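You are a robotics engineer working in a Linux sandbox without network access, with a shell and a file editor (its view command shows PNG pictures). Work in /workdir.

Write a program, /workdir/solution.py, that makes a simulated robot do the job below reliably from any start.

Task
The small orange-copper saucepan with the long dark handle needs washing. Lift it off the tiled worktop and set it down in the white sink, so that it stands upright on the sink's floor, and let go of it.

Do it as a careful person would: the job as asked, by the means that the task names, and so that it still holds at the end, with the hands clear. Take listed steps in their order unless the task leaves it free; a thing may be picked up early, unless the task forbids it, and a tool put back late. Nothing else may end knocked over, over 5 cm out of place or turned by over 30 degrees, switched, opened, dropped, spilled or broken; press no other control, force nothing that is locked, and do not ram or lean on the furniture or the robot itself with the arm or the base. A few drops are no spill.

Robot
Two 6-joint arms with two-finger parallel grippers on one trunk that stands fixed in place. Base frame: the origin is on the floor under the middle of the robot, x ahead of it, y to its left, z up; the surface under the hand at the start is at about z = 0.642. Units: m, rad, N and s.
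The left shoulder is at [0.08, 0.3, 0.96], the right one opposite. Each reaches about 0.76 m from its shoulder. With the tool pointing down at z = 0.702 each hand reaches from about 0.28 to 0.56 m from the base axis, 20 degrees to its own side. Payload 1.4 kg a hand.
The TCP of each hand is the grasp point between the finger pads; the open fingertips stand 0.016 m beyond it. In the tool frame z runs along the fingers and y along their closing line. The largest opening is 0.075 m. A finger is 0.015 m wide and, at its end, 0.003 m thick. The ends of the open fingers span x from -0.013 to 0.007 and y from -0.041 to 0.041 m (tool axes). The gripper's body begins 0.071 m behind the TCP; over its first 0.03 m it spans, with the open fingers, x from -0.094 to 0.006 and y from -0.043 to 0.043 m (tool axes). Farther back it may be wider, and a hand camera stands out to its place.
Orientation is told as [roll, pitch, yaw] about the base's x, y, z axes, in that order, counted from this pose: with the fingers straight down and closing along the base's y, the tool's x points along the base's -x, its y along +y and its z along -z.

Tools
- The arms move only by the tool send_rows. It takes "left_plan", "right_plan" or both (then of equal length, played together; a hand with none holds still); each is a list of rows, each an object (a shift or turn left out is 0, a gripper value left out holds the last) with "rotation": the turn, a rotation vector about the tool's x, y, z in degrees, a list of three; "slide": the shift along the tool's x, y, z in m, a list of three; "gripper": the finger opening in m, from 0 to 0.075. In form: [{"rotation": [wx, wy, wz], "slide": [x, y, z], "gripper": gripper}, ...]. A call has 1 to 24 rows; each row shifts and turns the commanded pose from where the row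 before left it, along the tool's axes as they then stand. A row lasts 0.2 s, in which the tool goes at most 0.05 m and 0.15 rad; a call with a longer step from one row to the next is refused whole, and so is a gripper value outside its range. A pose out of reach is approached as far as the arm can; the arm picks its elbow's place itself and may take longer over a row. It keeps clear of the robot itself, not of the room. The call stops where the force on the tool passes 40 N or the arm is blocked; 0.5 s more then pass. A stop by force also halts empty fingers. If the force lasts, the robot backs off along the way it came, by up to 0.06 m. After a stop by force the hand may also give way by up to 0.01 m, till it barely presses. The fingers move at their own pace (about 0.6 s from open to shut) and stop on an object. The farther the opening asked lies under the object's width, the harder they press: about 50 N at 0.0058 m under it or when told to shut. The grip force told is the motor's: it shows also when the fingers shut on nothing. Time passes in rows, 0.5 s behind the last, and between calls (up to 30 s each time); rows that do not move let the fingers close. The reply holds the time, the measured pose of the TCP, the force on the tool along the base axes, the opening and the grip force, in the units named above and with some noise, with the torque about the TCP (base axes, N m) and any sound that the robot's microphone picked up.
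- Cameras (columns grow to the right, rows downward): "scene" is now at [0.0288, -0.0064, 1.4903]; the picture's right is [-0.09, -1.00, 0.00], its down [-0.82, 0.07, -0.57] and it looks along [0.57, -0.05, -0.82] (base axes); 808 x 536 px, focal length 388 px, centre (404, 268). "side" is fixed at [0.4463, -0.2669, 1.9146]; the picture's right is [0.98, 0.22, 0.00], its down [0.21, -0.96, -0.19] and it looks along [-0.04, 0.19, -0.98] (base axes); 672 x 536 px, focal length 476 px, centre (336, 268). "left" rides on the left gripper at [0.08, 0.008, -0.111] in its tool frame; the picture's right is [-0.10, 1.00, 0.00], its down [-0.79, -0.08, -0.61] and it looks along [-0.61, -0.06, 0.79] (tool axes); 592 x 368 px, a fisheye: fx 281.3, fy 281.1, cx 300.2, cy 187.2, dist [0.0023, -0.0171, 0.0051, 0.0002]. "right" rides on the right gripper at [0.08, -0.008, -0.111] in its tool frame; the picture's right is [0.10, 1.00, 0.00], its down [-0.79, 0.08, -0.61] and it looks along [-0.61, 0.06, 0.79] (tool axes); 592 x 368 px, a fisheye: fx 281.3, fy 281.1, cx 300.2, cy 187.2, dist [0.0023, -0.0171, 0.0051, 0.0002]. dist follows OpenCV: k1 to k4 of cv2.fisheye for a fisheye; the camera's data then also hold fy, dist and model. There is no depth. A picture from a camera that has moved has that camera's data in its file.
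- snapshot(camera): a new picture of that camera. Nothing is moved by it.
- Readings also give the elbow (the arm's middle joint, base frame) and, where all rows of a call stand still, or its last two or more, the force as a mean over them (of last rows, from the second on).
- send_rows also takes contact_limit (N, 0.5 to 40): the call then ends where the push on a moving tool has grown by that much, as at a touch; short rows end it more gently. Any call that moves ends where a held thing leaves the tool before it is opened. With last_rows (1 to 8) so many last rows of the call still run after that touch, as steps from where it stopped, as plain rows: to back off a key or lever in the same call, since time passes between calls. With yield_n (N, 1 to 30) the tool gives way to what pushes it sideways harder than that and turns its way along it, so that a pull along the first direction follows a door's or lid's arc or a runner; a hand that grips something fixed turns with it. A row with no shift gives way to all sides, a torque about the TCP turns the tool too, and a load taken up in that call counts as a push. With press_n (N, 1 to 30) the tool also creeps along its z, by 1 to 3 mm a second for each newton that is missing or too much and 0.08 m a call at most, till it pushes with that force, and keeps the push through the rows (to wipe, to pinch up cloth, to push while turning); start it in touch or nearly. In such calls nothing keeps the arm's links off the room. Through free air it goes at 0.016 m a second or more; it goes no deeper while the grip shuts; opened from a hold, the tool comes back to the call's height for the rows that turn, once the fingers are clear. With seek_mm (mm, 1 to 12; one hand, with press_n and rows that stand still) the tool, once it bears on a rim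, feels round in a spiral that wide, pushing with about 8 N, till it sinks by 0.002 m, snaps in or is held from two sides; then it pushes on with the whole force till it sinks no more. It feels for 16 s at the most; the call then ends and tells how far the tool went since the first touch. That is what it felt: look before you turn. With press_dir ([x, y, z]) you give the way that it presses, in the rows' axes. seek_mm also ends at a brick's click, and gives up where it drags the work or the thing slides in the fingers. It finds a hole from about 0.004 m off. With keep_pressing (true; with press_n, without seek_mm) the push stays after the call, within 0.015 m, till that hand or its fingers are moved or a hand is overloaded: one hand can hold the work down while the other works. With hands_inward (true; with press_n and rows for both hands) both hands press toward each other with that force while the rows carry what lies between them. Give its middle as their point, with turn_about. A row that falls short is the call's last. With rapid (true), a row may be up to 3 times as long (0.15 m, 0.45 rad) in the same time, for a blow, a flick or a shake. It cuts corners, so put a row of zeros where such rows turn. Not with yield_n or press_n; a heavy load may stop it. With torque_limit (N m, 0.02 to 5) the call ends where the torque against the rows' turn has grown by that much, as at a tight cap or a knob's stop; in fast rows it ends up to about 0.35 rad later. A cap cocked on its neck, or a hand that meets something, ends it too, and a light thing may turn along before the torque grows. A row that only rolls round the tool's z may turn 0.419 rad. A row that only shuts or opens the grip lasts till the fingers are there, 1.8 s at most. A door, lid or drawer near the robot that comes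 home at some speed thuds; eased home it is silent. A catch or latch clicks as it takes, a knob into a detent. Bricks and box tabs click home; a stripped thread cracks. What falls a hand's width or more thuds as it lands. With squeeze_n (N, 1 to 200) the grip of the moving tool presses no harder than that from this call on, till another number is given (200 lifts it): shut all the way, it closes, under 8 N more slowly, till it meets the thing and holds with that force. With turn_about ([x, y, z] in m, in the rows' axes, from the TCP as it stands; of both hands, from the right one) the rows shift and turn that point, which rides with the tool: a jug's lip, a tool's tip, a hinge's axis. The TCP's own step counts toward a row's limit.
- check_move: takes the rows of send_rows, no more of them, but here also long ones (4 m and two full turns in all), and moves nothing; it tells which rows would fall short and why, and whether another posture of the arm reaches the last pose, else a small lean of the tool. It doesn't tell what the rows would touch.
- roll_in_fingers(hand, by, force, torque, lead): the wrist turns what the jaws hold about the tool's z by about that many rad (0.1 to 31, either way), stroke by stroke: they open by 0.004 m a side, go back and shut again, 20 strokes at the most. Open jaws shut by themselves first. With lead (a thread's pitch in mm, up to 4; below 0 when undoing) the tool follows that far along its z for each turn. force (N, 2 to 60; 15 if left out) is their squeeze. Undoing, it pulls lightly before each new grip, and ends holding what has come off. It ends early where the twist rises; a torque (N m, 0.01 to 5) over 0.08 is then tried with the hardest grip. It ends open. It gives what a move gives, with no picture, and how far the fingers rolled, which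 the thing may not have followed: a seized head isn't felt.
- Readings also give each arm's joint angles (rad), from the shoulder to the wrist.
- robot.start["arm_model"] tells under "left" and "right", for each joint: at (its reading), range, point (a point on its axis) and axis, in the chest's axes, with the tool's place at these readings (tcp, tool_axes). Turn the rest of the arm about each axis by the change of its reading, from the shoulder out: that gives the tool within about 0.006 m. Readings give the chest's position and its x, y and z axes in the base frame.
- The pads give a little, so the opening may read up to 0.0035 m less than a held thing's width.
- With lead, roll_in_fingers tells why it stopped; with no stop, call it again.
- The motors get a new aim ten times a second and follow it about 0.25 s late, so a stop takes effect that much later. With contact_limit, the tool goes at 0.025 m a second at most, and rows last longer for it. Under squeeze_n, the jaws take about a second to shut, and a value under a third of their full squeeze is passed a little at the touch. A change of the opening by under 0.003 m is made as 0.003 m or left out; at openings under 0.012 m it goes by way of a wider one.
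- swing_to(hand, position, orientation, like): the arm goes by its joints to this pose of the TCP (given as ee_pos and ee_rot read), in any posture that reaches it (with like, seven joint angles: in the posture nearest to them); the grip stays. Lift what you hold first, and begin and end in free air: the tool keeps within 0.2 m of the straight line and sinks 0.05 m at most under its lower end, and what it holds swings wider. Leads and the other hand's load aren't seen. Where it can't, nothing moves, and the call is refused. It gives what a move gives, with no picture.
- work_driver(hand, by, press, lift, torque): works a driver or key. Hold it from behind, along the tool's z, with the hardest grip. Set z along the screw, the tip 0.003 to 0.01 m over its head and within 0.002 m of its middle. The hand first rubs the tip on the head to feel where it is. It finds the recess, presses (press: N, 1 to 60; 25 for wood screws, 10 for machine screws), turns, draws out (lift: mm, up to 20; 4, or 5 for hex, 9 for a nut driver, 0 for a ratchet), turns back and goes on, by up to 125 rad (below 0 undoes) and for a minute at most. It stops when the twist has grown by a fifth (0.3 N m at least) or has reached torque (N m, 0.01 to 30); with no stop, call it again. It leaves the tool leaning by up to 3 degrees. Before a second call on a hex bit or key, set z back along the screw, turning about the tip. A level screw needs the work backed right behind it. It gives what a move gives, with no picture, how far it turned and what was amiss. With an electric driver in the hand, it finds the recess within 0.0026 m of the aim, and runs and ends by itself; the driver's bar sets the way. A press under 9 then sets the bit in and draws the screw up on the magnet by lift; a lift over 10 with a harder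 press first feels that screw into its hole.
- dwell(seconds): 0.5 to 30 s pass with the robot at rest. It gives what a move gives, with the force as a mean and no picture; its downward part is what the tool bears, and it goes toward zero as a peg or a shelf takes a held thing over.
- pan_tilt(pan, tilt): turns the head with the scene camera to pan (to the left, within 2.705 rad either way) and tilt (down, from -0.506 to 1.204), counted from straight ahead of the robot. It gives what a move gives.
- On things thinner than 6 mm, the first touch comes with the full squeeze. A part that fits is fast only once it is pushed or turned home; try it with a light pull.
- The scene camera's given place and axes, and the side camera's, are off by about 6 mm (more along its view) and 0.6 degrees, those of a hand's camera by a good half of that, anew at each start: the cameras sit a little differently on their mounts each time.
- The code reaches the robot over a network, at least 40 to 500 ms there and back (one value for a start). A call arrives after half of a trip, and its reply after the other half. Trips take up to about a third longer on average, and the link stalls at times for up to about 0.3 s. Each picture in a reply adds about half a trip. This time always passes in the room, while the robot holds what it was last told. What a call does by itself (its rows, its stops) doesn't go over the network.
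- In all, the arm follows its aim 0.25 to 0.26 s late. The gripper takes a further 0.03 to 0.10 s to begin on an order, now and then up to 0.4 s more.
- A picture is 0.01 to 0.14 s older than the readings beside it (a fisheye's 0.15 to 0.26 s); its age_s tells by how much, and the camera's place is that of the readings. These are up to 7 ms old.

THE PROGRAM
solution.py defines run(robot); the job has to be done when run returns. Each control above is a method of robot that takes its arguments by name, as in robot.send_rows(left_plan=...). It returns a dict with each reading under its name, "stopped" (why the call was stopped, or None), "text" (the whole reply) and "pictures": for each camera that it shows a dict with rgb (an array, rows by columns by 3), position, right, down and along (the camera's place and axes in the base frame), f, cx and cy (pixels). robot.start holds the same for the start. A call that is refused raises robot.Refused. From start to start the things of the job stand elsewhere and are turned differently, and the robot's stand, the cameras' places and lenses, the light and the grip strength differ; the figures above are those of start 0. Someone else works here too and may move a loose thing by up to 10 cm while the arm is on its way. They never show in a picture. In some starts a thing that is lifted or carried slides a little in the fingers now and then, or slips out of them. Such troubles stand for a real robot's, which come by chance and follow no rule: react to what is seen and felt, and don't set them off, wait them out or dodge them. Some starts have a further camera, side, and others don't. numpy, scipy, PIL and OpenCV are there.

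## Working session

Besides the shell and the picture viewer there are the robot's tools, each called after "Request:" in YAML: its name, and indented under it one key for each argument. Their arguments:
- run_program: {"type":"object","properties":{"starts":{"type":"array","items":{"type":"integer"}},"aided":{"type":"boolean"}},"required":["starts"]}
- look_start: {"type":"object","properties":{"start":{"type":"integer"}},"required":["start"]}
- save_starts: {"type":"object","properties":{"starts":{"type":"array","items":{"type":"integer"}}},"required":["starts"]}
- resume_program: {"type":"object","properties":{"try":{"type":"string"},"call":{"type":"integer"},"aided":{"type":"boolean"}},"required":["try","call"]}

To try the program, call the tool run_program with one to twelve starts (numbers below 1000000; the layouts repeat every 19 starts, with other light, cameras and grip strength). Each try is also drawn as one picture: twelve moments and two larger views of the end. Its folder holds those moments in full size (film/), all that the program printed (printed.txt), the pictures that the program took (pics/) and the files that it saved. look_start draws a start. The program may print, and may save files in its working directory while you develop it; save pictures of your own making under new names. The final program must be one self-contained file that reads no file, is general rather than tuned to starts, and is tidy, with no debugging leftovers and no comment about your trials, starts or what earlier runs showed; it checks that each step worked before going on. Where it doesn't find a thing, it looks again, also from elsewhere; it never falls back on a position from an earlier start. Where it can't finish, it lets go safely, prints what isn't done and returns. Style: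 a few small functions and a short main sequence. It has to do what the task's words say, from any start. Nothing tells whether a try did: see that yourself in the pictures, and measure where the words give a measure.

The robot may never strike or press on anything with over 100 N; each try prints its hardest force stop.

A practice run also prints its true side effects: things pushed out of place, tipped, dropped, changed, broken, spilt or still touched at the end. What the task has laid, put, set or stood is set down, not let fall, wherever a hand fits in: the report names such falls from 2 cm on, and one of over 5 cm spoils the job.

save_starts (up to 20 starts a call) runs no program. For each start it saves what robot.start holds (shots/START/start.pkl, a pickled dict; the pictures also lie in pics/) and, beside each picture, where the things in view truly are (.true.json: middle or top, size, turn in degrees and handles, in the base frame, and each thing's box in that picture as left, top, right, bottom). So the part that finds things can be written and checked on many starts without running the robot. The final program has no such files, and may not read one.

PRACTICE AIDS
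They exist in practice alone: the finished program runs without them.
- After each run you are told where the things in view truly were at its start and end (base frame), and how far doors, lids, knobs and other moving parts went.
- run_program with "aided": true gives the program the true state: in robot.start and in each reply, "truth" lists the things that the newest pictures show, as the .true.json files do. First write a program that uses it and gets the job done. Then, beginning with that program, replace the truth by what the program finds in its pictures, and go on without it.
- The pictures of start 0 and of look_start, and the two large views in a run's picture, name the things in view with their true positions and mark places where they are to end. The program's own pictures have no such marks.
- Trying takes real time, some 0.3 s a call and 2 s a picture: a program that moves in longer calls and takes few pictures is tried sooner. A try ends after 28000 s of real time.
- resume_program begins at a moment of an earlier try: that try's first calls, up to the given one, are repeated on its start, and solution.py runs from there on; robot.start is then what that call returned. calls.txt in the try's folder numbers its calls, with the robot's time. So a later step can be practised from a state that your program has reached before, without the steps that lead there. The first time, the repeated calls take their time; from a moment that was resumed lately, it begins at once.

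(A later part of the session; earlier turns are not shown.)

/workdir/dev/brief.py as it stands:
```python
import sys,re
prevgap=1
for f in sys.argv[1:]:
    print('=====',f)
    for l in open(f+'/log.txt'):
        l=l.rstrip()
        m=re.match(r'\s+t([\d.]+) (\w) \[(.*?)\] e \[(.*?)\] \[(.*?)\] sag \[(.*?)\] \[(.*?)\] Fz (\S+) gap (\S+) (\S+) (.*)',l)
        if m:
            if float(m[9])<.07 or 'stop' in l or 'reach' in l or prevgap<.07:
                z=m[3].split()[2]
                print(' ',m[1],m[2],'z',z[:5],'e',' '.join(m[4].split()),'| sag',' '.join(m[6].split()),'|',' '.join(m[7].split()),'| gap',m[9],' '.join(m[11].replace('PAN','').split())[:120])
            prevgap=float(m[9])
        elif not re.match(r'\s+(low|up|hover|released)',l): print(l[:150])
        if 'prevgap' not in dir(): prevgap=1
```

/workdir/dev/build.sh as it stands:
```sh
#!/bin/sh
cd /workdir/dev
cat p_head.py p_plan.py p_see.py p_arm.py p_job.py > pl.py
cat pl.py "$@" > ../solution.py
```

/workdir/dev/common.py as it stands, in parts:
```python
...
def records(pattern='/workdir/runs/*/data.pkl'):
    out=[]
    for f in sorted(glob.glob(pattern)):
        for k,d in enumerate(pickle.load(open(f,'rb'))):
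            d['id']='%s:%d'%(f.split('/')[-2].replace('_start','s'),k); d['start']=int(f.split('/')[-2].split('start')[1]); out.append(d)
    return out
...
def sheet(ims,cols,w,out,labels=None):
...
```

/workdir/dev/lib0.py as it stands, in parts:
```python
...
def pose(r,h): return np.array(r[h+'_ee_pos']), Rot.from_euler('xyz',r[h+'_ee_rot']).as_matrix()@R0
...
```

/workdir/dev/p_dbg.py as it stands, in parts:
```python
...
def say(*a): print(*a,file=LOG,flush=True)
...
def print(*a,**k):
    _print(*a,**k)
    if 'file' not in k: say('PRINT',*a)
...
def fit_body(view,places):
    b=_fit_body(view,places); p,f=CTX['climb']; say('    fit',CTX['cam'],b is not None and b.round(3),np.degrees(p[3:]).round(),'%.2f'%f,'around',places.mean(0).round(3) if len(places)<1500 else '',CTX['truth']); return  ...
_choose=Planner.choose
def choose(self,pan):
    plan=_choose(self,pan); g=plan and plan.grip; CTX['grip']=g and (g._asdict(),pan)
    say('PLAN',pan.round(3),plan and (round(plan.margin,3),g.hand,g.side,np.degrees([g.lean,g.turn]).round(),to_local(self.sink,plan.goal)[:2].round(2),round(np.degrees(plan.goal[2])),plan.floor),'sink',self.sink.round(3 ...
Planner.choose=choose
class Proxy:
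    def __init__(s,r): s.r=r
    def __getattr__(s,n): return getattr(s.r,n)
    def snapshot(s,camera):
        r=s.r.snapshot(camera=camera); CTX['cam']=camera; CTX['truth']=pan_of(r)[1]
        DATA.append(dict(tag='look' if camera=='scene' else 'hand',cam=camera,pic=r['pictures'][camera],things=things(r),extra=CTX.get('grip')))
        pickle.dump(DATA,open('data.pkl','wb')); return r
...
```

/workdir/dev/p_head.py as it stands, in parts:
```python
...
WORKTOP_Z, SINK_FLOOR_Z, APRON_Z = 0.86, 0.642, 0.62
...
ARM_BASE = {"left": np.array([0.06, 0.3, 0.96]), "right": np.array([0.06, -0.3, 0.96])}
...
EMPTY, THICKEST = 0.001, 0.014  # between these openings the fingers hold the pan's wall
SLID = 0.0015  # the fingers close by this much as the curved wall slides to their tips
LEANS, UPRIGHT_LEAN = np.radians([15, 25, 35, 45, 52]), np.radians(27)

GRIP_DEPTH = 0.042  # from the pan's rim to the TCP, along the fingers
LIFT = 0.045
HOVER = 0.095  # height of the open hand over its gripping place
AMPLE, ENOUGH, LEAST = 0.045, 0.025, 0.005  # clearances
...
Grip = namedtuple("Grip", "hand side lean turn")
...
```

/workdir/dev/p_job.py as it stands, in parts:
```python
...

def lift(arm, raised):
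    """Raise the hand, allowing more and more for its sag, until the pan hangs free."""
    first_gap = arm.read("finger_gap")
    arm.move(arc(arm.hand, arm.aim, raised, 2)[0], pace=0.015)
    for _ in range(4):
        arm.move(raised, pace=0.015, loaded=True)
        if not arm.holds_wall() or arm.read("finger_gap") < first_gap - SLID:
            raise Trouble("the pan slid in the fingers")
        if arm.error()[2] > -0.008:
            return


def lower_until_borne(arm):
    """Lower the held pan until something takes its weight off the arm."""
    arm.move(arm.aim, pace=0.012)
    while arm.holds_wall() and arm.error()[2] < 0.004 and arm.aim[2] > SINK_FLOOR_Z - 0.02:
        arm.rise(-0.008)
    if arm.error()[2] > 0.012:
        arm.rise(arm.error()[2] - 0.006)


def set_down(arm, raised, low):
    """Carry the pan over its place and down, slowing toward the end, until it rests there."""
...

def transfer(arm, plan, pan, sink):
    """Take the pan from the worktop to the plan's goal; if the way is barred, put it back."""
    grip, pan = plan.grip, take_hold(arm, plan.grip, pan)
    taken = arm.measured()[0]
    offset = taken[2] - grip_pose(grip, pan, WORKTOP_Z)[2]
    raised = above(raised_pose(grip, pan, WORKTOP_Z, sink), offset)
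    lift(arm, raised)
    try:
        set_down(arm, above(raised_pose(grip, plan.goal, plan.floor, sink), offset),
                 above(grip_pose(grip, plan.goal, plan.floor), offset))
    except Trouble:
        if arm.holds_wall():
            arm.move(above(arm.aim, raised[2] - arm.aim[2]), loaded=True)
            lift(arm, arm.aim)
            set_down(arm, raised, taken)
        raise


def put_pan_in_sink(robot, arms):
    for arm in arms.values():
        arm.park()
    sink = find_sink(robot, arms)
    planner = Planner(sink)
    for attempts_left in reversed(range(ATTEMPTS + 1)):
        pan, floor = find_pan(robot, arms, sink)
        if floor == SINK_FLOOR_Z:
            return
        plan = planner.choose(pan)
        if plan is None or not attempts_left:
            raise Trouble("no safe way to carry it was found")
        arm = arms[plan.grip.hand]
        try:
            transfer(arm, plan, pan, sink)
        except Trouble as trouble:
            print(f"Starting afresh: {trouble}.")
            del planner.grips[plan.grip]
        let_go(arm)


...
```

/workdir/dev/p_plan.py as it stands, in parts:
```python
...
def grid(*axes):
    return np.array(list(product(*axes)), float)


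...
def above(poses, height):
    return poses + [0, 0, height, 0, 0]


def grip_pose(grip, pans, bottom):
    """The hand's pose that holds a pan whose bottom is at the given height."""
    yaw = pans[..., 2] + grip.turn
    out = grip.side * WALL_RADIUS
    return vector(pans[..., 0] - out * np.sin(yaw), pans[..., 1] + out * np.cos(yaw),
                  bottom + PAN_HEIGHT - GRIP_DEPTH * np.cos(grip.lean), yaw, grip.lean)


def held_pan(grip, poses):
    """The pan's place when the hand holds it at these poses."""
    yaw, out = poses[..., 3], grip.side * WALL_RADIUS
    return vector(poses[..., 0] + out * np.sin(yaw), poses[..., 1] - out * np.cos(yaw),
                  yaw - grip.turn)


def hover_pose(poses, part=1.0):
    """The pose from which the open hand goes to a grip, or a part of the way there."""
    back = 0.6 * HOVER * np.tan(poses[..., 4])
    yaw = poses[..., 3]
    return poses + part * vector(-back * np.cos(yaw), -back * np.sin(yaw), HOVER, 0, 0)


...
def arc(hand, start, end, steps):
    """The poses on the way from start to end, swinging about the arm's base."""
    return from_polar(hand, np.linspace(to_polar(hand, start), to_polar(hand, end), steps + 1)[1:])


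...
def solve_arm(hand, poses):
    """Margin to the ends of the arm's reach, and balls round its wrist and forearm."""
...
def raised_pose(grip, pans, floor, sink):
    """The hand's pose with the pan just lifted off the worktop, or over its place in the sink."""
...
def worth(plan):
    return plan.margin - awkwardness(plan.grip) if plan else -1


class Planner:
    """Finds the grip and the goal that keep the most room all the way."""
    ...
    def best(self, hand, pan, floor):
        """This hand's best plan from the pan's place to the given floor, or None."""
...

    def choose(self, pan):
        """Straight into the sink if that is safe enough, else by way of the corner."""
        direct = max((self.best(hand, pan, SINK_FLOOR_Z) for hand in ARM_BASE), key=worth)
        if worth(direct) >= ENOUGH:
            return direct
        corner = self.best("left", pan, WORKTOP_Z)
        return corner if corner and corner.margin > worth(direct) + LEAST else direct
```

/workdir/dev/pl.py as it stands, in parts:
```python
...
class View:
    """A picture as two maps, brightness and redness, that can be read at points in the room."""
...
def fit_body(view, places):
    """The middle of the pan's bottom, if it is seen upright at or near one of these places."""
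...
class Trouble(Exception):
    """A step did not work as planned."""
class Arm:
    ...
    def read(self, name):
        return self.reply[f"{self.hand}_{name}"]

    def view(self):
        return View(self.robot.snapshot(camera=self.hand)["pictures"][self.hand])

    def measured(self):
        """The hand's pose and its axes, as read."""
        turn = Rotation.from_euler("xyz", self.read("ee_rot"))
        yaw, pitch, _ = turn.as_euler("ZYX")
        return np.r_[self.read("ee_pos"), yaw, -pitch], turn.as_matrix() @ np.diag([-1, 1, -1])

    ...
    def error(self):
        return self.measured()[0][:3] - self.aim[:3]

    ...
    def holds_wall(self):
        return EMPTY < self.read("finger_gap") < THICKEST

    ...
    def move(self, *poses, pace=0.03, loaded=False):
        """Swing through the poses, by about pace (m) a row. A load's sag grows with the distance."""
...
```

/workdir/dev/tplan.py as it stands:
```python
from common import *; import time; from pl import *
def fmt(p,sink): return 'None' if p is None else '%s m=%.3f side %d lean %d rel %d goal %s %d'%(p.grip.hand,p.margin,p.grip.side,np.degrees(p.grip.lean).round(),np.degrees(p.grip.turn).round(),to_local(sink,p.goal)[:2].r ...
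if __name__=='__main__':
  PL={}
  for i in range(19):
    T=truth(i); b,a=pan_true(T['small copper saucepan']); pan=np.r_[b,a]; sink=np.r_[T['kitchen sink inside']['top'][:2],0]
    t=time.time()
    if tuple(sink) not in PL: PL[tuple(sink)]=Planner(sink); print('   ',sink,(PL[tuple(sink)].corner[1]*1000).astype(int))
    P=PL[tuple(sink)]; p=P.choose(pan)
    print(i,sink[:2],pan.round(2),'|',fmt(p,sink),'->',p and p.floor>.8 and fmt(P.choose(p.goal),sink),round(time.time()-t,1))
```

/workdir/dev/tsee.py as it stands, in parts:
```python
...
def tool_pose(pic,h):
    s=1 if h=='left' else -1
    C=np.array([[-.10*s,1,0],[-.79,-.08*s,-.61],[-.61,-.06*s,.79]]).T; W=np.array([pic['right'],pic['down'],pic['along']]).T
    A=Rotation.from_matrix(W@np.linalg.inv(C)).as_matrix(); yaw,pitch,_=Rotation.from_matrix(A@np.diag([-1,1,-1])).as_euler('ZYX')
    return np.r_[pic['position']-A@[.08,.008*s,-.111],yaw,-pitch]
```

```bash
cd /workdir; grep -E "PLAN|PRINT|fit scene" runs/011_start46/log.txt | cut -c1-175; python3 dev/brief.py runs/011_start46 | sed -n 20,36p | cut -c1-150;  echo; grep -E "PLAN|PRINT" runs/011_start71/log.txt | cut -c1-175;
```

```text
    fit scene [0.544 0.327 0.855] [ 0. -2.] 0.80 around  PAN [0.525 0.326] 157 tilt 0 pitch 0 low 0.860
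PLAN [0.54  0.324 2.775] (np.float64(0.021), 'left', 1, array([  25., -120.]), array([-0.14,  0.42]), 160, 0.86) sink [ 0.588 -0.2    0.   ]
    fit scene [0.454 0.224 0.857] [-1. -4.] 0.71 around  PAN [0.44  0.224] 167 tilt 0 pitch 0 low 0.860
PLAN [0.452 0.223 2.932] (np.float64(0.025), 'left', 1, array([ 25., 120.]), array([-0.14,  0.42]), -70, 0.86) sink [ 0.588 -0.2    0.   ]
    fit scene [0.476 0.227 0.844] [-1. -4.] 0.76 around  PAN [0.449 0.221] -64 tilt 1 pitch 1 low 0.860
PLAN [ 0.464  0.222 -1.126] (np.float64(0.026), 'left', 1, array([25., 90.]), array([-0.14,  0.42]), -70, 0.86) sink [ 0.588 -0.2    0.   ]
    fit scene [0.447 0.222 0.865] [-1. -3.] 0.70 around  PAN [0.438 0.222] -60 tilt 0 pitch 0 low 0.860
PLAN [ 0.45   0.223 -1.047] (np.float64(0.026), 'left', 1, array([25., 90.]), array([-0.14,  0.42]), -70, 0.86) sink [ 0.588 -0.2    0.   ]
    fit scene [0.466 0.224 0.85 ] [-1. -3.] 0.74 around  PAN [0.443 0.22 ] -61 tilt 1 pitch 1 low 0.860
PLAN [ 0.459  0.221 -1.073] (np.float64(0.026), 'left', 1, array([25., 90.]), array([-0.14,  0.42]), -70, 0.86) sink [ 0.588 -0.2    0.   ]
    fit scene [0.464 0.225 0.845] [ 1. -5.] 0.72 around  PAN [0.441 0.221] -59 tilt 0 pitch 0 low 0.860
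PLAN [ 0.453  0.22  -1.047] (np.float64(0.026), 'left', 1, array([25., 90.]), array([-0.14,  0.42]), -70, 0.86) sink [ 0.588 -0.2    0.   ]
    fit scene [0.453 0.222 0.859] [-1. -4.] 0.71 around  PAN [0.44  0.222] -61 tilt 0 pitch 0 low 0.860
PLAN [ 0.452  0.221 -1.047] (np.float64(0.026), 'left', 1, array([25., 90.]), array([-0.14,  0.42]), -70, 0.86) sink [ 0.588 -0.2    0.   ]
    fit scene [0.466 0.227 0.844] [ 1. -5.] 0.73 around  PAN [0.442 0.222] -58 tilt 0 pitch 0 low 0.860
PLAN [ 0.455  0.221 -1.021] (np.float64(0.026), 'left', 1, array([25., 90.]), array([-0.14,  0.42]), -70, 0.86) sink [ 0.588 -0.2    0.   ]
    fit scene [0.461 0.225 0.849] [-1. -4.] 0.75 around  PAN [0.439 0.222] -60 tilt 0 pitch 0 low 0.860
PLAN [ 0.453  0.221 -1.047] (np.float64(0.026), 'left', 1, array([25., 90.]), array([-0.14,  0.42]), -70, 0.86) sink [ 0.588 -0.2    0.   ]
    fit scene [0.451 0.224 0.86 ] [ 0. -3.] 0.72 around  PAN [0.437 0.221] -59 tilt 0 pitch 0 low 0.860
PLAN [ 0.45   0.223 -1.047] (np.float64(0.026), 'left', 1, array([25., 90.]), array([-0.14,  0.42]), -70, 0.86) sink [ 0.588 -0.2    0.   ]
    fit scene [0.461 0.227 0.847] [ 0. -6.] 0.74 around  PAN [0.44  0.222] -59 tilt 0 pitch 0 low 0.860
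PLAN [ 0.452  0.223 -1.047] (np.float64(0.026), 'left', 1, array([25., 90.]), array([-0.14,  0.42]), -70, 0.86) sink [ 0.588 -0.2    0.   ]
    fit scene [0.459 0.224 0.849] [-1. -4.] 0.73 around  PAN [0.439 0.221] -58 tilt 0 pitch 0 low 0.860
PLAN [ 0.452  0.22  -1.021] (np.float64(0.026), 'left', 1, array([25., 90.]), array([-0.14,  0.42]), -70, 0.86) sink [ 0.588 -0.2    0.   ]
    fit scene [0.464 0.227 0.846] [ 1. -5.] 0.73 around  PAN [0.443 0.222] -59 tilt 0 pitch 0 low 0.860
PLAN [ 0.454  0.222 -1.021] (np.float64(0.026), 'left', 1, array([25., 90.]), array([-0.14,  0.42]), -70, 0.86) sink [ 0.588 -0.2    0.   ]
PRINT Not done: the saucepan does not stand in the sink (no safe way to carry it was found).
    fit left [0.442 0.217 0.854] [-2. -4.] 0.70 around [0.445 0.216 0.85 ] PAN [0.44  0.224] 167 tilt 0 pitch 0 low 0.860
    fit left [0.441 0.216 0.857] [-1. -2.] 0.65 around [0.442 0.217 0.854] PAN [0.44  0.224] 167 tilt 0 pitch 0 low 0.860
  82.3 l z 0.898 e 11 0 -4 | sag -11 0 4 | 1 0 0 | gap 0.0057 [0.449 0.216] 174 tilt 6 pitch 4 low 0.860
  83.3 l z 0.918 e 12 0 -13 | sag -12 0 13 | 1 0 -2 | gap 0.0057 [0.456 0.222] 173 tilt 4 pitch 3 low 0.872
  84.6 l z 0.938 e 2 3 -1 | sag -14 -3 15 | 1 -1 -2 | gap 0.0057 [0.453 0.23 ] 174 tilt 5 pitch 4 low 0.905
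  89.0 l z 0.903 e -9 -2 -2 | sag 16 -6 14 | 5 -2 -3 | gap 0.0057 [0.441 0.219] -63 tilt 3 pitch -2 low 0.861
  90.1 l z 0.893 e -1 -1 2 | sag 1 1 -2 | 1 0 -1 | gap 0.0057 [0.449 0.221] -64 tilt 1 pitch 1 low 0.860
  91.0 l z 0.893 e -1 -1 2 | sag 1 1 -2 | 1 0 -1 | gap 0.0057 [0.449 0.221] -64 tilt 1 pitch 0 low 0.861
  91.8 l z 0.885 e -1 0 9 | sag 1 0 -9 | 1 0 -1 | gap 0.0057 [0.449 0.221] -64 tilt 1 pitch 1 low 0.861
  92.7 l z 0.885 e -1 -1 9 | sag 1 1 -9 | 1 0 -1 | gap 0.0057 [0.449 0.221] -64 tilt 1 pitch 1 low 0.861
  94.3 l z 0.885 e 1 0 1 | sag -1 0 -1 | 1 0 0 | gap 0.0748 [0.449 0.221] -64 tilt 1 pitch 1 low 0.860
    fit scene [0.476 0.227 0.844] [-1. -4.] 0.76 around  PAN [0.449 0.221] -64 tilt 1 pitch 1 low 0.860
PLAN [ 0.464  0.222 -1.126] (np.float64(0.026), 'left', 1, array([25., 90.]), array([-0.14,  0.42]), -70, 0.86) sink [ 0.588 -0.2    0.   ]
    fit left [0.464 0.222 0.86 ] [ 1. -5.] 0.79 around [0.464 0.222 0.86 ] PAN [0.449 0.221] -64 tilt 1 pitch 1 low 0.860
    fit left [0.463 0.222 0.86 ] [ 0. -6.] 0.80 around [0.464 0.222 0.86 ] PAN [0.449 0.221] -64 tilt 1 pitch 1 low 0.860
    fit left [0.456 0.222 0.861] [ 1. -2.] 0.73 around [0.463 0.222 0.86 ] PAN [0.449 0.221] -64 tilt 1 pitch 1 low 0.860
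  122.5 l z 0.896 e -1 0 3 | sag 1 0 -3 | 0 1 0 | gap 0.0051 [0.458 0.226] -54 tilt 3 pitch 3 low 0.860

PLAN [0.505 0.342 2.644] (np.float64(0.025), 'left', 1, array([ 35., -70.]), array([-0.14,  0.42]), -9, 0.86) sink [ 0.558 -0.235  0.01 ]
PLAN [ 0.379  0.203 -0.236] (np.float64(0.038), 'right', 1, array([ 45., 120.]), array([0.08, 0.15]), -89, 0.642) sink [ 0.558 -0.235  0.01 ]
PRINT Starting afresh: the pan is not where it was.
PLAN [ 0.434  0.267 -0.183] (np.float64(0.03), 'left', 1, array([25., 90.]), array([-0.14,  0.42]), -69, 0.86) sink [ 0.558 -0.235  0.01 ]
PLAN [ 0.395  0.194 -1.1  ] (0.045, 'right', 1, array([ 45., 140.]), array([0.06, 0.18]), -89, 0.642) sink [ 0.558 -0.235  0.01 ]
PRINT The saucepan stands upright in the sink.
```

```bash
cd /workdir/dev; cat > t3.py <<'E'
from tplan import *
sink=np.array([.588,-.2,0]); P=Planner(sink); print((P.corner[1]*1000).astype(int))
for pan in ([.448,.215,-1.22],[.464,.222,-1.126],[.452,.223,-1.047],[.47,.23,-1.0],[.48,.24,-1.0],[.43,.205,-1.0]):
    pan=np.array(pan)
    print(pan,[ (fmt(p,sink),round(worth(p),3)) for p in (P.best(h,pan,SINK_FLOOR_Z) for h in ARM_BASE)])
    p=P.best('right',pan,SINK_FLOOR_Z)
    if p:
        g=p.grip; over,low=raised_pose(g,pan,WORKTOP_Z,sink),grip_pose(g,pan,WORKTOP_Z)
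        print('    reach',[solve_arm('right',q)[0].round(3) for q in (over,low,hover_pose(low))],'handle',round(P.grips[g],3))
E
python3 t3.py
```

```text
[13 12 13 14 13 10 10 16 20 20 22 25 23 21 17 16 11 11 11 11 11 10 10 10
 11 10 10 11 11 11 13 14 12 11 20 16]
[ 0.448  0.215 -1.22 ] [('left m=0.014 side -1 lean 52 rel 70 goal [0.04 0.15] -120', np.float64(0.001)), ('right m=0.042 side 1 lean 45 rel 150 goal [0.02 0.18] -80', np.float64(0.026))]
    reach [np.float64(0.049), np.float64(0.042), np.float64(0.055)] handle 0.045
[ 0.464  0.222 -1.126] [('left m=0.014 side -1 lean 52 rel 70 goal [0.04 0.15] -120', np.float64(0.001)), ('right m=0.034 side 1 lean 52 rel 130 goal [0.08 0.12] -90', np.float64(0.017))]
    reach [np.float64(0.088), np.float64(0.054), np.float64(0.112)] handle 0.053
[ 0.452  0.223 -1.047] [('left m=0.014 side -1 lean 52 rel 70 goal [0.04 0.15] -120', np.float64(0.001)), ('right m=0.035 side 1 lean 52 rel 130 goal [0.08 0.12] -90', np.float64(0.018))]
    reach [np.float64(0.095), np.float64(0.071), np.float64(0.124)] handle 0.053
[ 0.47  0.23 -1.  ] [('left m=0.014 side -1 lean 52 rel 70 goal [0.04 0.15] -120', np.float64(0.001)), ('right m=0.032 side 1 lean 52 rel 130 goal [0.08 0.12] -90', np.float64(0.016))]
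    reach [np.float64(0.074), np.float64(0.042), np.float64(0.095)] handle 0.053
[ 0.48  0.24 -1.  ] [('left m=0.014 side -1 lean 52 rel 70 goal [0.04 0.15] -120', np.float64(0.001)), ('right m=0.016 side 1 lean 52 rel 130 goal [0.08 0.12] -90', np.float64(-0.001))]
    reach [np.float64(0.048), np.float64(0.016), np.float64(0.07)] handle 0.053
[ 0.43   0.205 -1.   ] [('left m=0.014 side -1 lean 52 rel 70 goal [0.04 0.15] -120', np.float64(0.001)), ('right m=0.044 side 1 lean 45 rel 150 goal [0.02 0.18] -80', np.float64(0.028))]
    reach [np.float64(0.053), np.float64(0.071), np.float64(0.063)] handle 0.045
```

```bash
cd /workdir/dev; python3 - <<'E'
s=open('p_plan.py').read()
old=s[s.index("    def choose("):]
new='''    def choose(self, pan, detours):
        """Straight into the sink, unless the corner is safer; each detour has to gain more."""
        direct = max((self.best(hand, pan, SINK_FLOOR_Z) for hand in ARM_BASE), key=worth)
        if worth(direct) >= ENOUGH:
            return direct
        corner = self.best("left", pan, WORKTOP_Z)
        return corner if corner and corner.margin > worth(direct) + LEAST + 0.01 * detours else direct
'''
open('p_plan.py','w').write(s.replace(old,new))
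s=open('p_job.py').read()
s=s.replace("    planner = Planner(sink)\n","    planner, detours = Planner(sink), 0\n").replace("planner.choose(pan)","planner.choose(pan, detours)")
s=s.replace("            transfer(arm, plan, pan, sink)\n","            transfer(arm, plan, pan, sink)\n            detours += 1\n")
open('p_job.py','w').write(s)
s=open('p_dbg.py').read()
s=s.replace("def choose(self,pan):\n    plan=_choose(self,pan);","def choose(self,pan,*a):\n    plan=_choose(self,pan,*a);")
open('p_dbg.py','w').write(s)
E
./build.sh p_dbg.py; cd ..; python3 dev/brief.py runs/011_start50 runs/011_start47 | grep -v "fit [lr]" | cut -c1-170; python3 dev/brief.py runs/011_start{71,40,48,49,51} | grep -E "=====|r z 0\.[67]" | cut -c1-130 | awk '/=====/{print;n=0;next} n++<2'
```

```text
===== runs/011_start50
    fit scene [0.524 0.213 0.851] [ 1. -3.] 0.80 around  PAN [0.518 0.209] -149 tilt 0 pitch 0 low 0.860
PLAN [ 0.517  0.21  -2.618] (np.float64(0.03), 'left', 1, array([ 25., 110.]), array([-0.12,  0.42]), -110, 0.86) sink [ 0.578 -0.3   -0.   ]
PRINT Starting afresh: the pan is not where it was.
    fit scene [0.567 0.233 0.855] [ 1. -2.] 0.80 around  PAN [0.564 0.23 ] -148 tilt 0 pitch 0 low 0.860
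PLAN [ 0.563  0.232 -2.592] (np.float64(0.025), 'left', -1, array([35., 70.]), array([-0.12,  0.42]), -110, 0.86) sink [ 0.578 -0.3   -0.   ]
  70.9 l z 0.899 e -3 0 3 | sag 3 0 -3 | 0 0 0 | gap 0.0057 [0.561 0.228] -145 tilt 2 pitch -2 low 0.860
  72.3 l z 0.923 e -16 -1 -15 | sag 16 1 15 | -3 -1 2 | gap 0.0057 [0.546 0.233] -145 tilt 3 pitch 1 low 0.860
  73.8 l z 0.947 e 2 1 -1 | sag 13 1 17 | -3 -2 3 | gap 0.0044 [0.559 0.25 ] -145 tilt 0 pitch 0 low 0.860
  76.7 l z 0.912 e 13 8 29 | sag -4 1 -12 | 0 2 0 | gap 0.0 [0.449 0.153] -114 tilt 0 pitch 0 low 0.860 stopped in row 8 (left hand): the held thing left the tool; the co
PRINT Starting afresh: stopped in row 8 (left hand): the held thing left the tool; the commanded pose is now the measured one.
  79.2 l z 1.035 e 0 -2 -6 | sag 0 2 6 | 0 -1 0 | gap 0.0 [0.448 0.153] -114 tilt 0 pitch 0 low 0.860
  84.4 l z 1.06 e 2 0 1 | sag -2 0 -1 | 0 0 0 | gap 0.0 [0.448 0.153] -114 tilt 0 pitch 0 low 0.860
  86.3 l z 1.06 e 2 0 1 | sag -2 0 -1 | 0 0 0 | gap 0.0749 [0.448 0.153] -114 tilt 0 pitch 0 low 0.860
    fit scene [0.447 0.154 0.86 ] [ 1. -2.] 0.77 around  PAN [0.448 0.153] -114 tilt 0 pitch 0 low 0.860
PLAN [ 0.447  0.154 -2.016] (np.float64(0.044), 'right', 1, array([ 45., 150.]), array([0.04, 0.18]), -90, 0.642) sink [ 0.578 -0.3   -0.   ]
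  111.0 r z 0.902 e -2 5 10 | sag 2 -5 -10 | 1 1 -1 | gap 0.0078 [0.446 0.161] -111 tilt 7 pitch 2 low 0.861
  112.5 r z 0.93 e 0 11 -15 | sag 0 -11 15 | 2 0 -2 | gap 0.0078 [0.444 0.158] -111 tilt 5 pitch 2 low 0.862
  114.2 r z 0.957 e -13 -10 -39 | sag 13 0 54 | 1 -7 -1 | gap 0.0078 [0.427 0.132] -110 tilt 10 pitch 9 low 0.864
  115.8 r z 0.957 e -6 -4 2 | sag 14 0 53 | 2 -8 0 | gap 0.0073 [0.433 0.135] -109 tilt 8 pitch -1 low 0.901
  120.1 r z 0.704 e -29 -3 12 | sag 40 7 36 | 4 -7 -7 | gap 0.0062 [ 0.589 -0.128] -85 tilt 10 pitch -10 low 0.649
  122.1 r z 0.694 e -18 -2 5 | sag 18 2 -5 | 2 -3 -5 | gap 0.006 [ 0.601 -0.125] -83 tilt 7 pitch -6 low 0.642
  123.2 r z 0.694 e -18 -2 5 | sag 18 2 -5 | 2 -3 -5 | gap 0.006 [ 0.601 -0.125] -83 tilt 7 pitch -6 low 0.642
  124.4 r z 0.694 e -18 -2 5 | sag 18 2 -5 | 2 -3 -5 | gap 0.006 [ 0.601 -0.125] -83 tilt 7 pitch -5 low 0.641
  126.3 r z 0.694 e -3 2 5 | sag 3 -2 -5 | 0 0 -1 | gap 0.0749 [ 0.6 -0.119] -80 tilt 0 pitch 0 low 0.641
    fit scene [ 0.597 -0.114  0.647] [-2.  0.] 0.71 around  PAN [ 0.6   -0.119] -80 tilt 0 pitch 0 low 0.641
PRINT The saucepan stands upright in the sink.
===== runs/011_start47
    fit scene [0.448 0.437 0.867] [ 2. -4.] 0.71 around  PAN [0.434 0.436] -115 tilt 0 pitch 0 low 0.860
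PLAN [ 0.453  0.442 -2.042] (np.float64(0.032), 'left', 1, array([ 35., 110.]), array([-0.14,  0.42]), -60, 0.86) sink [ 0.535 -0.247 -0.005]
  44.8 l z 0.887 e 1 5 5 | sag -1 -5 -5 | 1 0 -1 | gap 0.0053 [0.436 0.443] -115 tilt 5 pitch 4 low 0.862
  45.8 l z 0.912 e 0 5 -18 | sag 0 -5 18 | 0 -1 -1 | gap 0.0053 [0.426 0.444] -117 tilt 5 pitch 4 low 0.861
  47.0 l z 0.937 e -4 2 9 | sag 3 -6 9 | 1 -2 -1 | gap 0.0051 [0.415 0.441] -114 tilt 2 pitch -2 low 0.861
  50.3 l z 0.902 e 0 2 36 | sag 5 -2 -29 | -1 1 -1 | gap 0.003 [0.404 0.176] -53 tilt 0 pitch 0 low 0.860
  51.3 l z 0.892 e 0 2 42 | sag 0 -2 -42 | -2 3 -2 | gap 0.003 [0.403 0.176] -54 tilt 0 pitch 0 low 0.860
  52.1 l z 0.892 e 0 2 42 | sag 0 -2 -42 | -2 3 -2 | gap 0.003 [0.403 0.176] -54 tilt 0 pitch 0 low 0.860
  53.5 l z 0.928 e 1 2 10 | sag -1 -2 -10 | -1 2 -2 | gap 0.0028 [0.403 0.176] -54 tilt 0 pitch 0 low 0.860
  54.3 l z 0.928 e 1 2 10 | sag -1 -2 -10 | -1 2 -2 | gap 0.0028 [0.403 0.176] -54 tilt 0 pitch 0 low 0.860
  56.4 l z 0.928 e 0 2 11 | sag 0 -2 -11 | -1 2 -2 | gap 0.075 [0.403 0.176] -54 tilt 0 pitch 0 low 0.860 ["left hand out of reach, approached as far as the arm can: row 
    fit scene [0.426 0.183 0.854] [ 1. -4.] 0.71 around  PAN [0.403 0.176] -54 tilt 0 pitch 0 low 0.860
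PLAN [ 0.422  0.182 -0.969] (0.045, 'right', 1, array([ 45., 140.]), array([0.06, 0.18]), -90, 0.642) sink [ 0.535 -0.247 -0.005]
  87.3 r z 0.895 e 2 -4 4 | sag -2 4 -4 | 0 0 -1 | gap 0.0078 [0.402 0.166] -62 tilt 3 pitch 1 low 0.861
  88.3 r z 0.919 e -5 -2 -19 | sag 5 2 19 | 2 -2 -1 | gap 0.0078 [0.393 0.155] -61 tilt 2 pitch 1 low 0.861
  89.7 r z 0.943 e -10 -10 -6 | sag 14 12 25 | 3 -4 -3 | gap 0.0028 [0.389 0.139] -50 tilt 2 pitch 1 low 0.859
PRINT Starting afresh: the pan slid in the fingers.
  90.8 r z 0.943 e -10 -11 -7 | sag 10 11 7 | 1 -3 -2 | gap 0.0028 [0.389 0.139] -50 tilt 2 pitch 1 low 0.859
  91.5 r z 0.935 e -10 -9 -1 | sag 10 9 1 | 1 -3 -2 | gap 0.0028 [0.39 0.14] -50 tilt 1 pitch 1 low 0.861
  92.4 r z 0.927 e -7 -6 6 | sag 7 6 -6 | 1 -1 -1 | gap 0.0028 [0.392 0.144] -50 tilt 1 pitch 1 low 0.861
  94.4 r z 0.927 e -8 -6 7 | sag 8 6 -7 | 1 -1 -2 | gap 0.075 [0.392 0.144] -50 tilt 1 pitch 1 low 0.861
    fit scene [0.409 0.147 0.862] [-1. -3.] 0.71 around  PAN [0.392 0.144] -50 tilt 1 pitch 1 low 0.861
PLAN [ 0.411  0.147 -0.864] (np.float64(0.043), 'right', 1, array([ 35., 130.]), array([0.06, 0.15]), -90, 0.642) sink [ 0.535 -0.247 -0.005]
  124.2 r z 0.887 e 4 0 4 | sag -4 0 -4 | -1 1 0 | gap 0.0057 [0.388 0.137] -56 tilt 4 pitch 2 low 0.862
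  125.2 r z 0.912 e -6 0 -19 | sag 6 0 19 | 1 -1 -1 | gap 0.0057 [0.378 0.129] -55 tilt 2 pitch 1 low 0.861
  126.7 r z 0.937 e -18 -19 -33 | sag 23 19 52 | 5 -8 -4 | gap 0.0051 [0.369 0.101] -53 tilt 5 pitch 1 low 0.863
  127.9 r z 0.937 e -8 -6 -1 | sag 25 19 57 | 6 -9 -4 | gap 0.0051 [0.377 0.111] -53 tilt 2 pitch 0 low 0.901
  131.9 r z 0.684 e -4 -12 24 | sag 37 11 40 | 4 -8 -3 | gap 0.0039 [ 0.581 -0.109] -95 tilt 10 pitch -1 low 0.676
  133.9 r z 0.674 e -19 -10 -1 | sag 19 10 1 | 1 -4 -2 | gap 0.0039 [ 0.569 -0.107] -95 tilt 3 pitch 0 low 0.641
  134.7 r z 0.674 e -19 -10 -1 | sag 19 10 1 | 1 -4 -2 | gap 0.0039 [ 0.569 -0.107] -95 tilt 3 pitch 0 low 0.641
  135.7 r z 0.666 e -15 -7 6 | sag 15 7 -6 | 1 -4 -2 | gap 0.0039 [ 0.572 -0.106] -96 tilt 2 pitch 1 low 0.641
  136.6 r z 0.666 e -15 -8 6 | sag 15 8 -6 | 1 -4 -2 | gap 0.0039 [ 0.573 -0.106] -96 tilt 2 pitch 0 low 0.642
  138.6 r z 0.666 e -17 -8 7 | sag 17 8 -7 | 2 -4 -3 | gap 0.075 [ 0.572 -0.106] -96 tilt 0 pitch 0 low 0.641 ["right hand out of reach, approached as far as the arm can:
    fit scene [ 0.592 -0.104  0.648] [-1. -4.] 0.67 around  PAN [ 0.572 -0.106] -96 tilt 0 pitch 0 low 0.641
PRINT The saucepan stands upright in the sink.
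===== runs/011_start71
  171.6 r z 0.701 e -11 -4 19 | sag 32 15 46 | 4 -9 -6 | gap 0.0076 [ 0.597 -0.065] -96 tilt 5 pitch -5 low 0.665
  173.8 r z 0.691 e -9 -6 -1 | sag 9 6 1 | 1 -3 -2 | gap 0.0069 [ 0.602 -0.064] -95 tilt 1 pitch -1 low 0.642
===== runs/011_start40
  91.0 r z 0.698 e -21 -8 14 | sag 32 13 37 | 3 -7 -7 | gap 0.007 [ 0.578 -0.092] -88 tilt 6 pitch -5 low 0.658
  92.8 r z 0.688 e -9 -5 -4 | sag 9 5 4 | 0 -2 -3 | gap 0.0067 [ 0.592 -0.086] -86 tilt 1 pitch -2 low 0.643
===== runs/011_start48
  104.3 r z 0.696 e -13 -9 21 | sag 35 6 32 | 5 -7 -3 | gap 0.0057 [ 0.572 -0.109] -88 tilt 6 pitch 2 low 0.677
  106.4 r z 0.686 e -19 -2 -4 | sag 19 2 4 | 3 -3 -2 | gap 0.0051 [ 0.571 -0.104] -89 tilt 2 pitch 1 low 0.642
===== runs/011_start49
  116.1 r z 0.687 e -18 1 15 | sag 39 2 34 | 5 -7 -5 | gap 0.006 [ 0.606 -0.252] -90 tilt 6 pitch -4 low 0.656
  118.0 r z 0.677 e -17 1 4 | sag 17 -1 -4 | 2 -3 -3 | gap 0.0062 [ 0.608 -0.25 ] -90 tilt 0 pitch -1 low 0.642
===== runs/011_start51
  111.9 r z 0.682 e -9 -7 21 | sag 42 2 33 | 6 -6 -5 | gap 0.0055 [ 0.609 -0.163] -92 tilt 5 pitch 1 low 0.677
  113.9 r z 0.672 e -19 0 -3 | sag 19 0 3 | 3 -1 -3 | gap 0.0055 [ 0.603 -0.157] -91 tilt 1 pitch 0 low 0.642
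```

```bash
cd /workdir/dev; cat tsee.py; python3 - <<'E'
from tsee import *
import collections
R=records('/workdir/runs/007*/data.pkl')
print(collections.Counter(d['tag'] for d in R)); print([ (k,type(v)) for k,v in R[3].items()]); print(R[3].get('extra'))
E
```

```text
from common import *; from pl import *; import time,sys
def tp(d):
    p=d['things'].get('small copper saucepan')
    if p is None: return None
    b,a=pan_true(p); return np.r_[b,p['foot_top_z'][0],a,p['tilt']]
def starts():
    out=[]
    for i in range(19):
        out.append(dict(id='shot%d'%i,start=i,pic=load(i)['pictures']['scene'],things=truth(i),tag='look',cam='scene'))
    return out
if __name__=='__main__':
  for d in [d for d in records() if d['tag']=='look']+starts():
    v=View(d['pic']); S=true_sink(d['start']); t=time.time(); s,sc=fit_sink(v); t1=time.time()-t
    T=tp(d); t=time.time()
    top=to_base(S,grid(np.arange(-.24,.3,.012),np.arange(.33,1.0,.012),[WORKTOP_Z])); low=to_base(S,grid(np.arange(-.12,.121,.012),np.arange(-.26,.26,.012),[SINK_FLOOR_Z]))
    P=np.pad(np.vstack([top,low]),((0,0),(0,2))); c=pan_score(v,P,20,S); k=c.argmax()
    far=np.linalg.norm(P[:,:3]-T[:3],axis=1)>.07
    p,f=climb(lambda q:pan_score(v,q,60,S),P[k],[.006,.006,0,0,0],3)
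    k2=np.where(far,c,-1).argmax(); p2,f2=climb(lambda q:pan_score(v,q,60,S),P[k2],[.006,.006,0,0,0],3)
    a,h=fit_handle(v,p)
    print('%-10s sink'%d['id'],((s-S)*[1000,1000,57.3]).round(),'%.2f'%sc,'| pan',((p[:3]-T[:3])*1000).round(),'coarse %.2f/%.2f fine %.2f/%.2f'%(c[k],c[k2],f,f2),'handle %.0f %.2f'%(np.degrees(wrap(a-T[3])),h),'tilt',T[4],'t %.1f %.1f'%(t1,time.time()-t))
def tool_pose(pic,h):
    s=1 if h=='left' else -1
    C=np.array([[-.10*s,1,0],[-.79,-.08*s,-.61],[-.61,-.06*s,.79]]).T; W=np.array([pic['right'],pic['down'],pic['along']]).T
    A=Rotation.from_matrix(W@np.linalg.inv(C)).as_matrix(); yaw,pitch,_=Rotation.from_matrix(A@np.diag([-1,1,-1])).as_euler('ZYX')
    return np.r_[pic['position']-A@[.08,.008*s,-.111],yaw,-pitch]
Counter({'look': 22, 'hover': 16, 'low': 13, 'up': 13, 'released': 11})
[('tag', <class 'str'>), ('cam', <class 'str'>), ('pic', <class 'dict'>), ('things', <class 'dict'>), ('extra', <class 'tuple'>), ('read', <class 'dict'>), ('id', <class 'str'>), ('start', <class 'int'>)]
({'hand': 'left', 'side': 1, 'lean': np.float64(0.4363323129985824), 'turn': np.float64(1.5707963267948966)}, array([ 0.413     ,  0.2865    , -1.57079633]))
```

```bash
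cd /workdir/dev; cat > tin.py <<'E'
from tsee import *; import pl
last={}
c0=pl.climb
def c1(*a): last['r']=c0(*a); return last['r']
pl.climb=c1
ims=[];lab=[]
for d in records(*sys.argv[1:2]):
    if d['tag']!='up': continue
    g=Grip(**d['extra'][0]); pose=tool_pose(d['pic'],g.hand)
    due=np.r_[held_pan(g,pose)[:2],pose[2]-grip_pose(g,np.zeros(3),0)[2]]
    t=time.time(); v=View(d['pic']); xy=np.linspace(-.016,.016,5)
    b=fit_body(v,due+grid(xy,xy,np.linspace(-.048,.016,9))); p,f=last['r']; t=time.time()-t
    P=d['things'].get('small copper saucepan')
    print('%-9s'%d['id'],g.hand[0],g.side,np.degrees([g.lean,g.turn]).round(),'fit',b is not None and ((b-due)*1000).round(),np.degrees(p[3:]).round(),'%.2f'%f,'true',P and round((P['centre'][2]-.0555-due[2])*1000),P and P['tilt'],d.get('read',{}).get(g.hand+'_finger_gap'),'t %.1f'%t)
    ims.append(d['pic']['rgb']); lab.append(d['id'])
sheet(ims[-16:],4,400,'/tmp/s.png',lab[-16:])
E
python3 tin.py
```

```text
007s22:5  l 1 [25. 90.] fit [  8.  -4. -12.] [-3.  4.] 0.79 true 6 6 None t 0.8
007s22:9  r 1 [45. 90.] fit [-3.  6.  6.] [ 1. -4.] 0.70 true -16 2 None t 0.6
007s24:5  l -1 [ 25. -90.] fit [ 7.  2. -1.] [3. 1.] 0.78 true 1 2 None t 1.0
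007s24:10 r 1 [ 45. 100.] fit [-9. -2. -0.] [-1. -1.] 0.61 true -25 9 None t 0.9
007s26:3  r 1 [ 45. 100.] fit [  5.   2. -10.] [ 8. -4.] 0.74 true -26 8 None t 0.7
007s28:3  l 1 [ 35. 110.] fit [-3. -3. -9.] [1. 1.] 0.81 true 4 4 None t 0.8
007s28:8  r 1 [ 35. 130.] fit [  4.   3. -12.] [-2.  1.] 0.73 true -5 1 None t 0.9
007s29:3  l 1 [ 25. 110.] fit [11. -1. -8.] [-2.  0.] 0.64 true -2 2 None t 0.6
007s29:8  r 1 [ 35. 130.] fit [-2. -3. 10.] [-3. -4.] 0.73 true 10 5 None t 0.6
007s30:3  l -1 [ 25. 120.] fit [ 1. -2. 13.] [ 1. -4.] 0.74 true 3 1 None t 0.6
007s30:8  r 1 [ 35. 170.] fit [-1. -4. -9.] [-3.  3.] 0.70 true -3 0 None t 0.8
007s31:5  l -1 [ 25. 120.] fit [ 9. -4. -9.] [ 5. -1.] 0.74 true -6 3 None t 0.7
007s31:10 r 1 [ 35. 160.] fit [-4.  0.  5.] [ 0. -4.] 0.77 true 9 6 None t 0.6
```

```bash
cd /workdir/dev; python3 - <<'E'
s=open('p_job.py').read()
old=s[s.index("def lift("):s.index("def lower_until_borne")]
new='''def lift(arm, raised):
    """Raise the hand, allowing more and more for its sag, until the pan hangs free."""
    arm.move(arc(arm.hand, arm.aim, raised, 2)[0], pace=0.015)
    for _ in range(4):
        arm.move(raised, pace=0.015, loaded=True)
        if not arm.holds_wall():
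            raise Trouble("the pan slipped out")
        if arm.error()[2] > -0.008:
            return


def check_hold(arm, grip, first_gap):
    """Neither the fingers nor the hand's camera may show that the pan has slid."""
    pose, beside = arm.measured()[0], np.linspace(-0.016, 0.016, 5)
    due = np.r_[held_pan(grip, pose)[:2], pose[2] - grip_pose(grip, np.zeros(3), 0)[2]]
    body = fit_body(arm.view(), due + grid(beside, beside, np.linspace(-0.048, 0.016, 9)))
    sunk = 0 if body is None else due[2] - body[2]
    if sunk > MOST_SLIDE or first_gap - arm.read("finger_gap") > MOST_CLOSING:
        raise Trouble("the pan slid in the fingers")


'''
s=s.replace(old,new)
s=s.replace('''    taken = arm.measured()[0]
''','''    taken, first_gap = arm.measured()[0], arm.read("finger_gap")
''')
s=s.replace('''    lift(arm, raised)
    try:''','''    lift(arm, raised)
    check_hold(arm, grip, first_gap)
    try:''')
s=s.replace('''            arm.move(above(arm.aim, raised[2] - arm.aim[2]), loaded=True)
            lift(arm, arm.aim)
''','''            lift(arm, above(arm.aim, raised[2] - arm.aim[2]))
''')
open('p_job.py','w').write(s)
s=open('p_head.py').read()
s=s.replace("SLID = 0.0015  # the fingers close by this much as the curved wall slides to their tips\n","")
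s=s.replace("LIFT = 0.045\n","MOST_SLIDE, MOST_CLOSING = 0.018, 0.002  # the fingers close as the wall slides to their tips\nLIFT = 0.045\n")
open('p_head.py','w').write(s)
s=open('p_dbg.py').read()
s=s.replace("class Proxy:",'''_check_hold=check_hold
def check_hold(*a):
    CTX['tag']='up'
    try: _check_hold(*a)
    finally: CTX['tag']='hand'
class Proxy:''').replace("else 'hand',","else CTX.get('tag','hand'),")
s=s.replace("say('    fit',CTX['cam'],","say('    fit',CTX['cam'],'UP sunk %s'%(b is not None and round((places[:,2].max()-.016-b[2])*1000)) if CTX.get('tag')=='up' else '',")
open('p_dbg.py','w').write(s)
E
./build.sh p_dbg.py; python3 -c "import pl"
```

```text
(no output)
```

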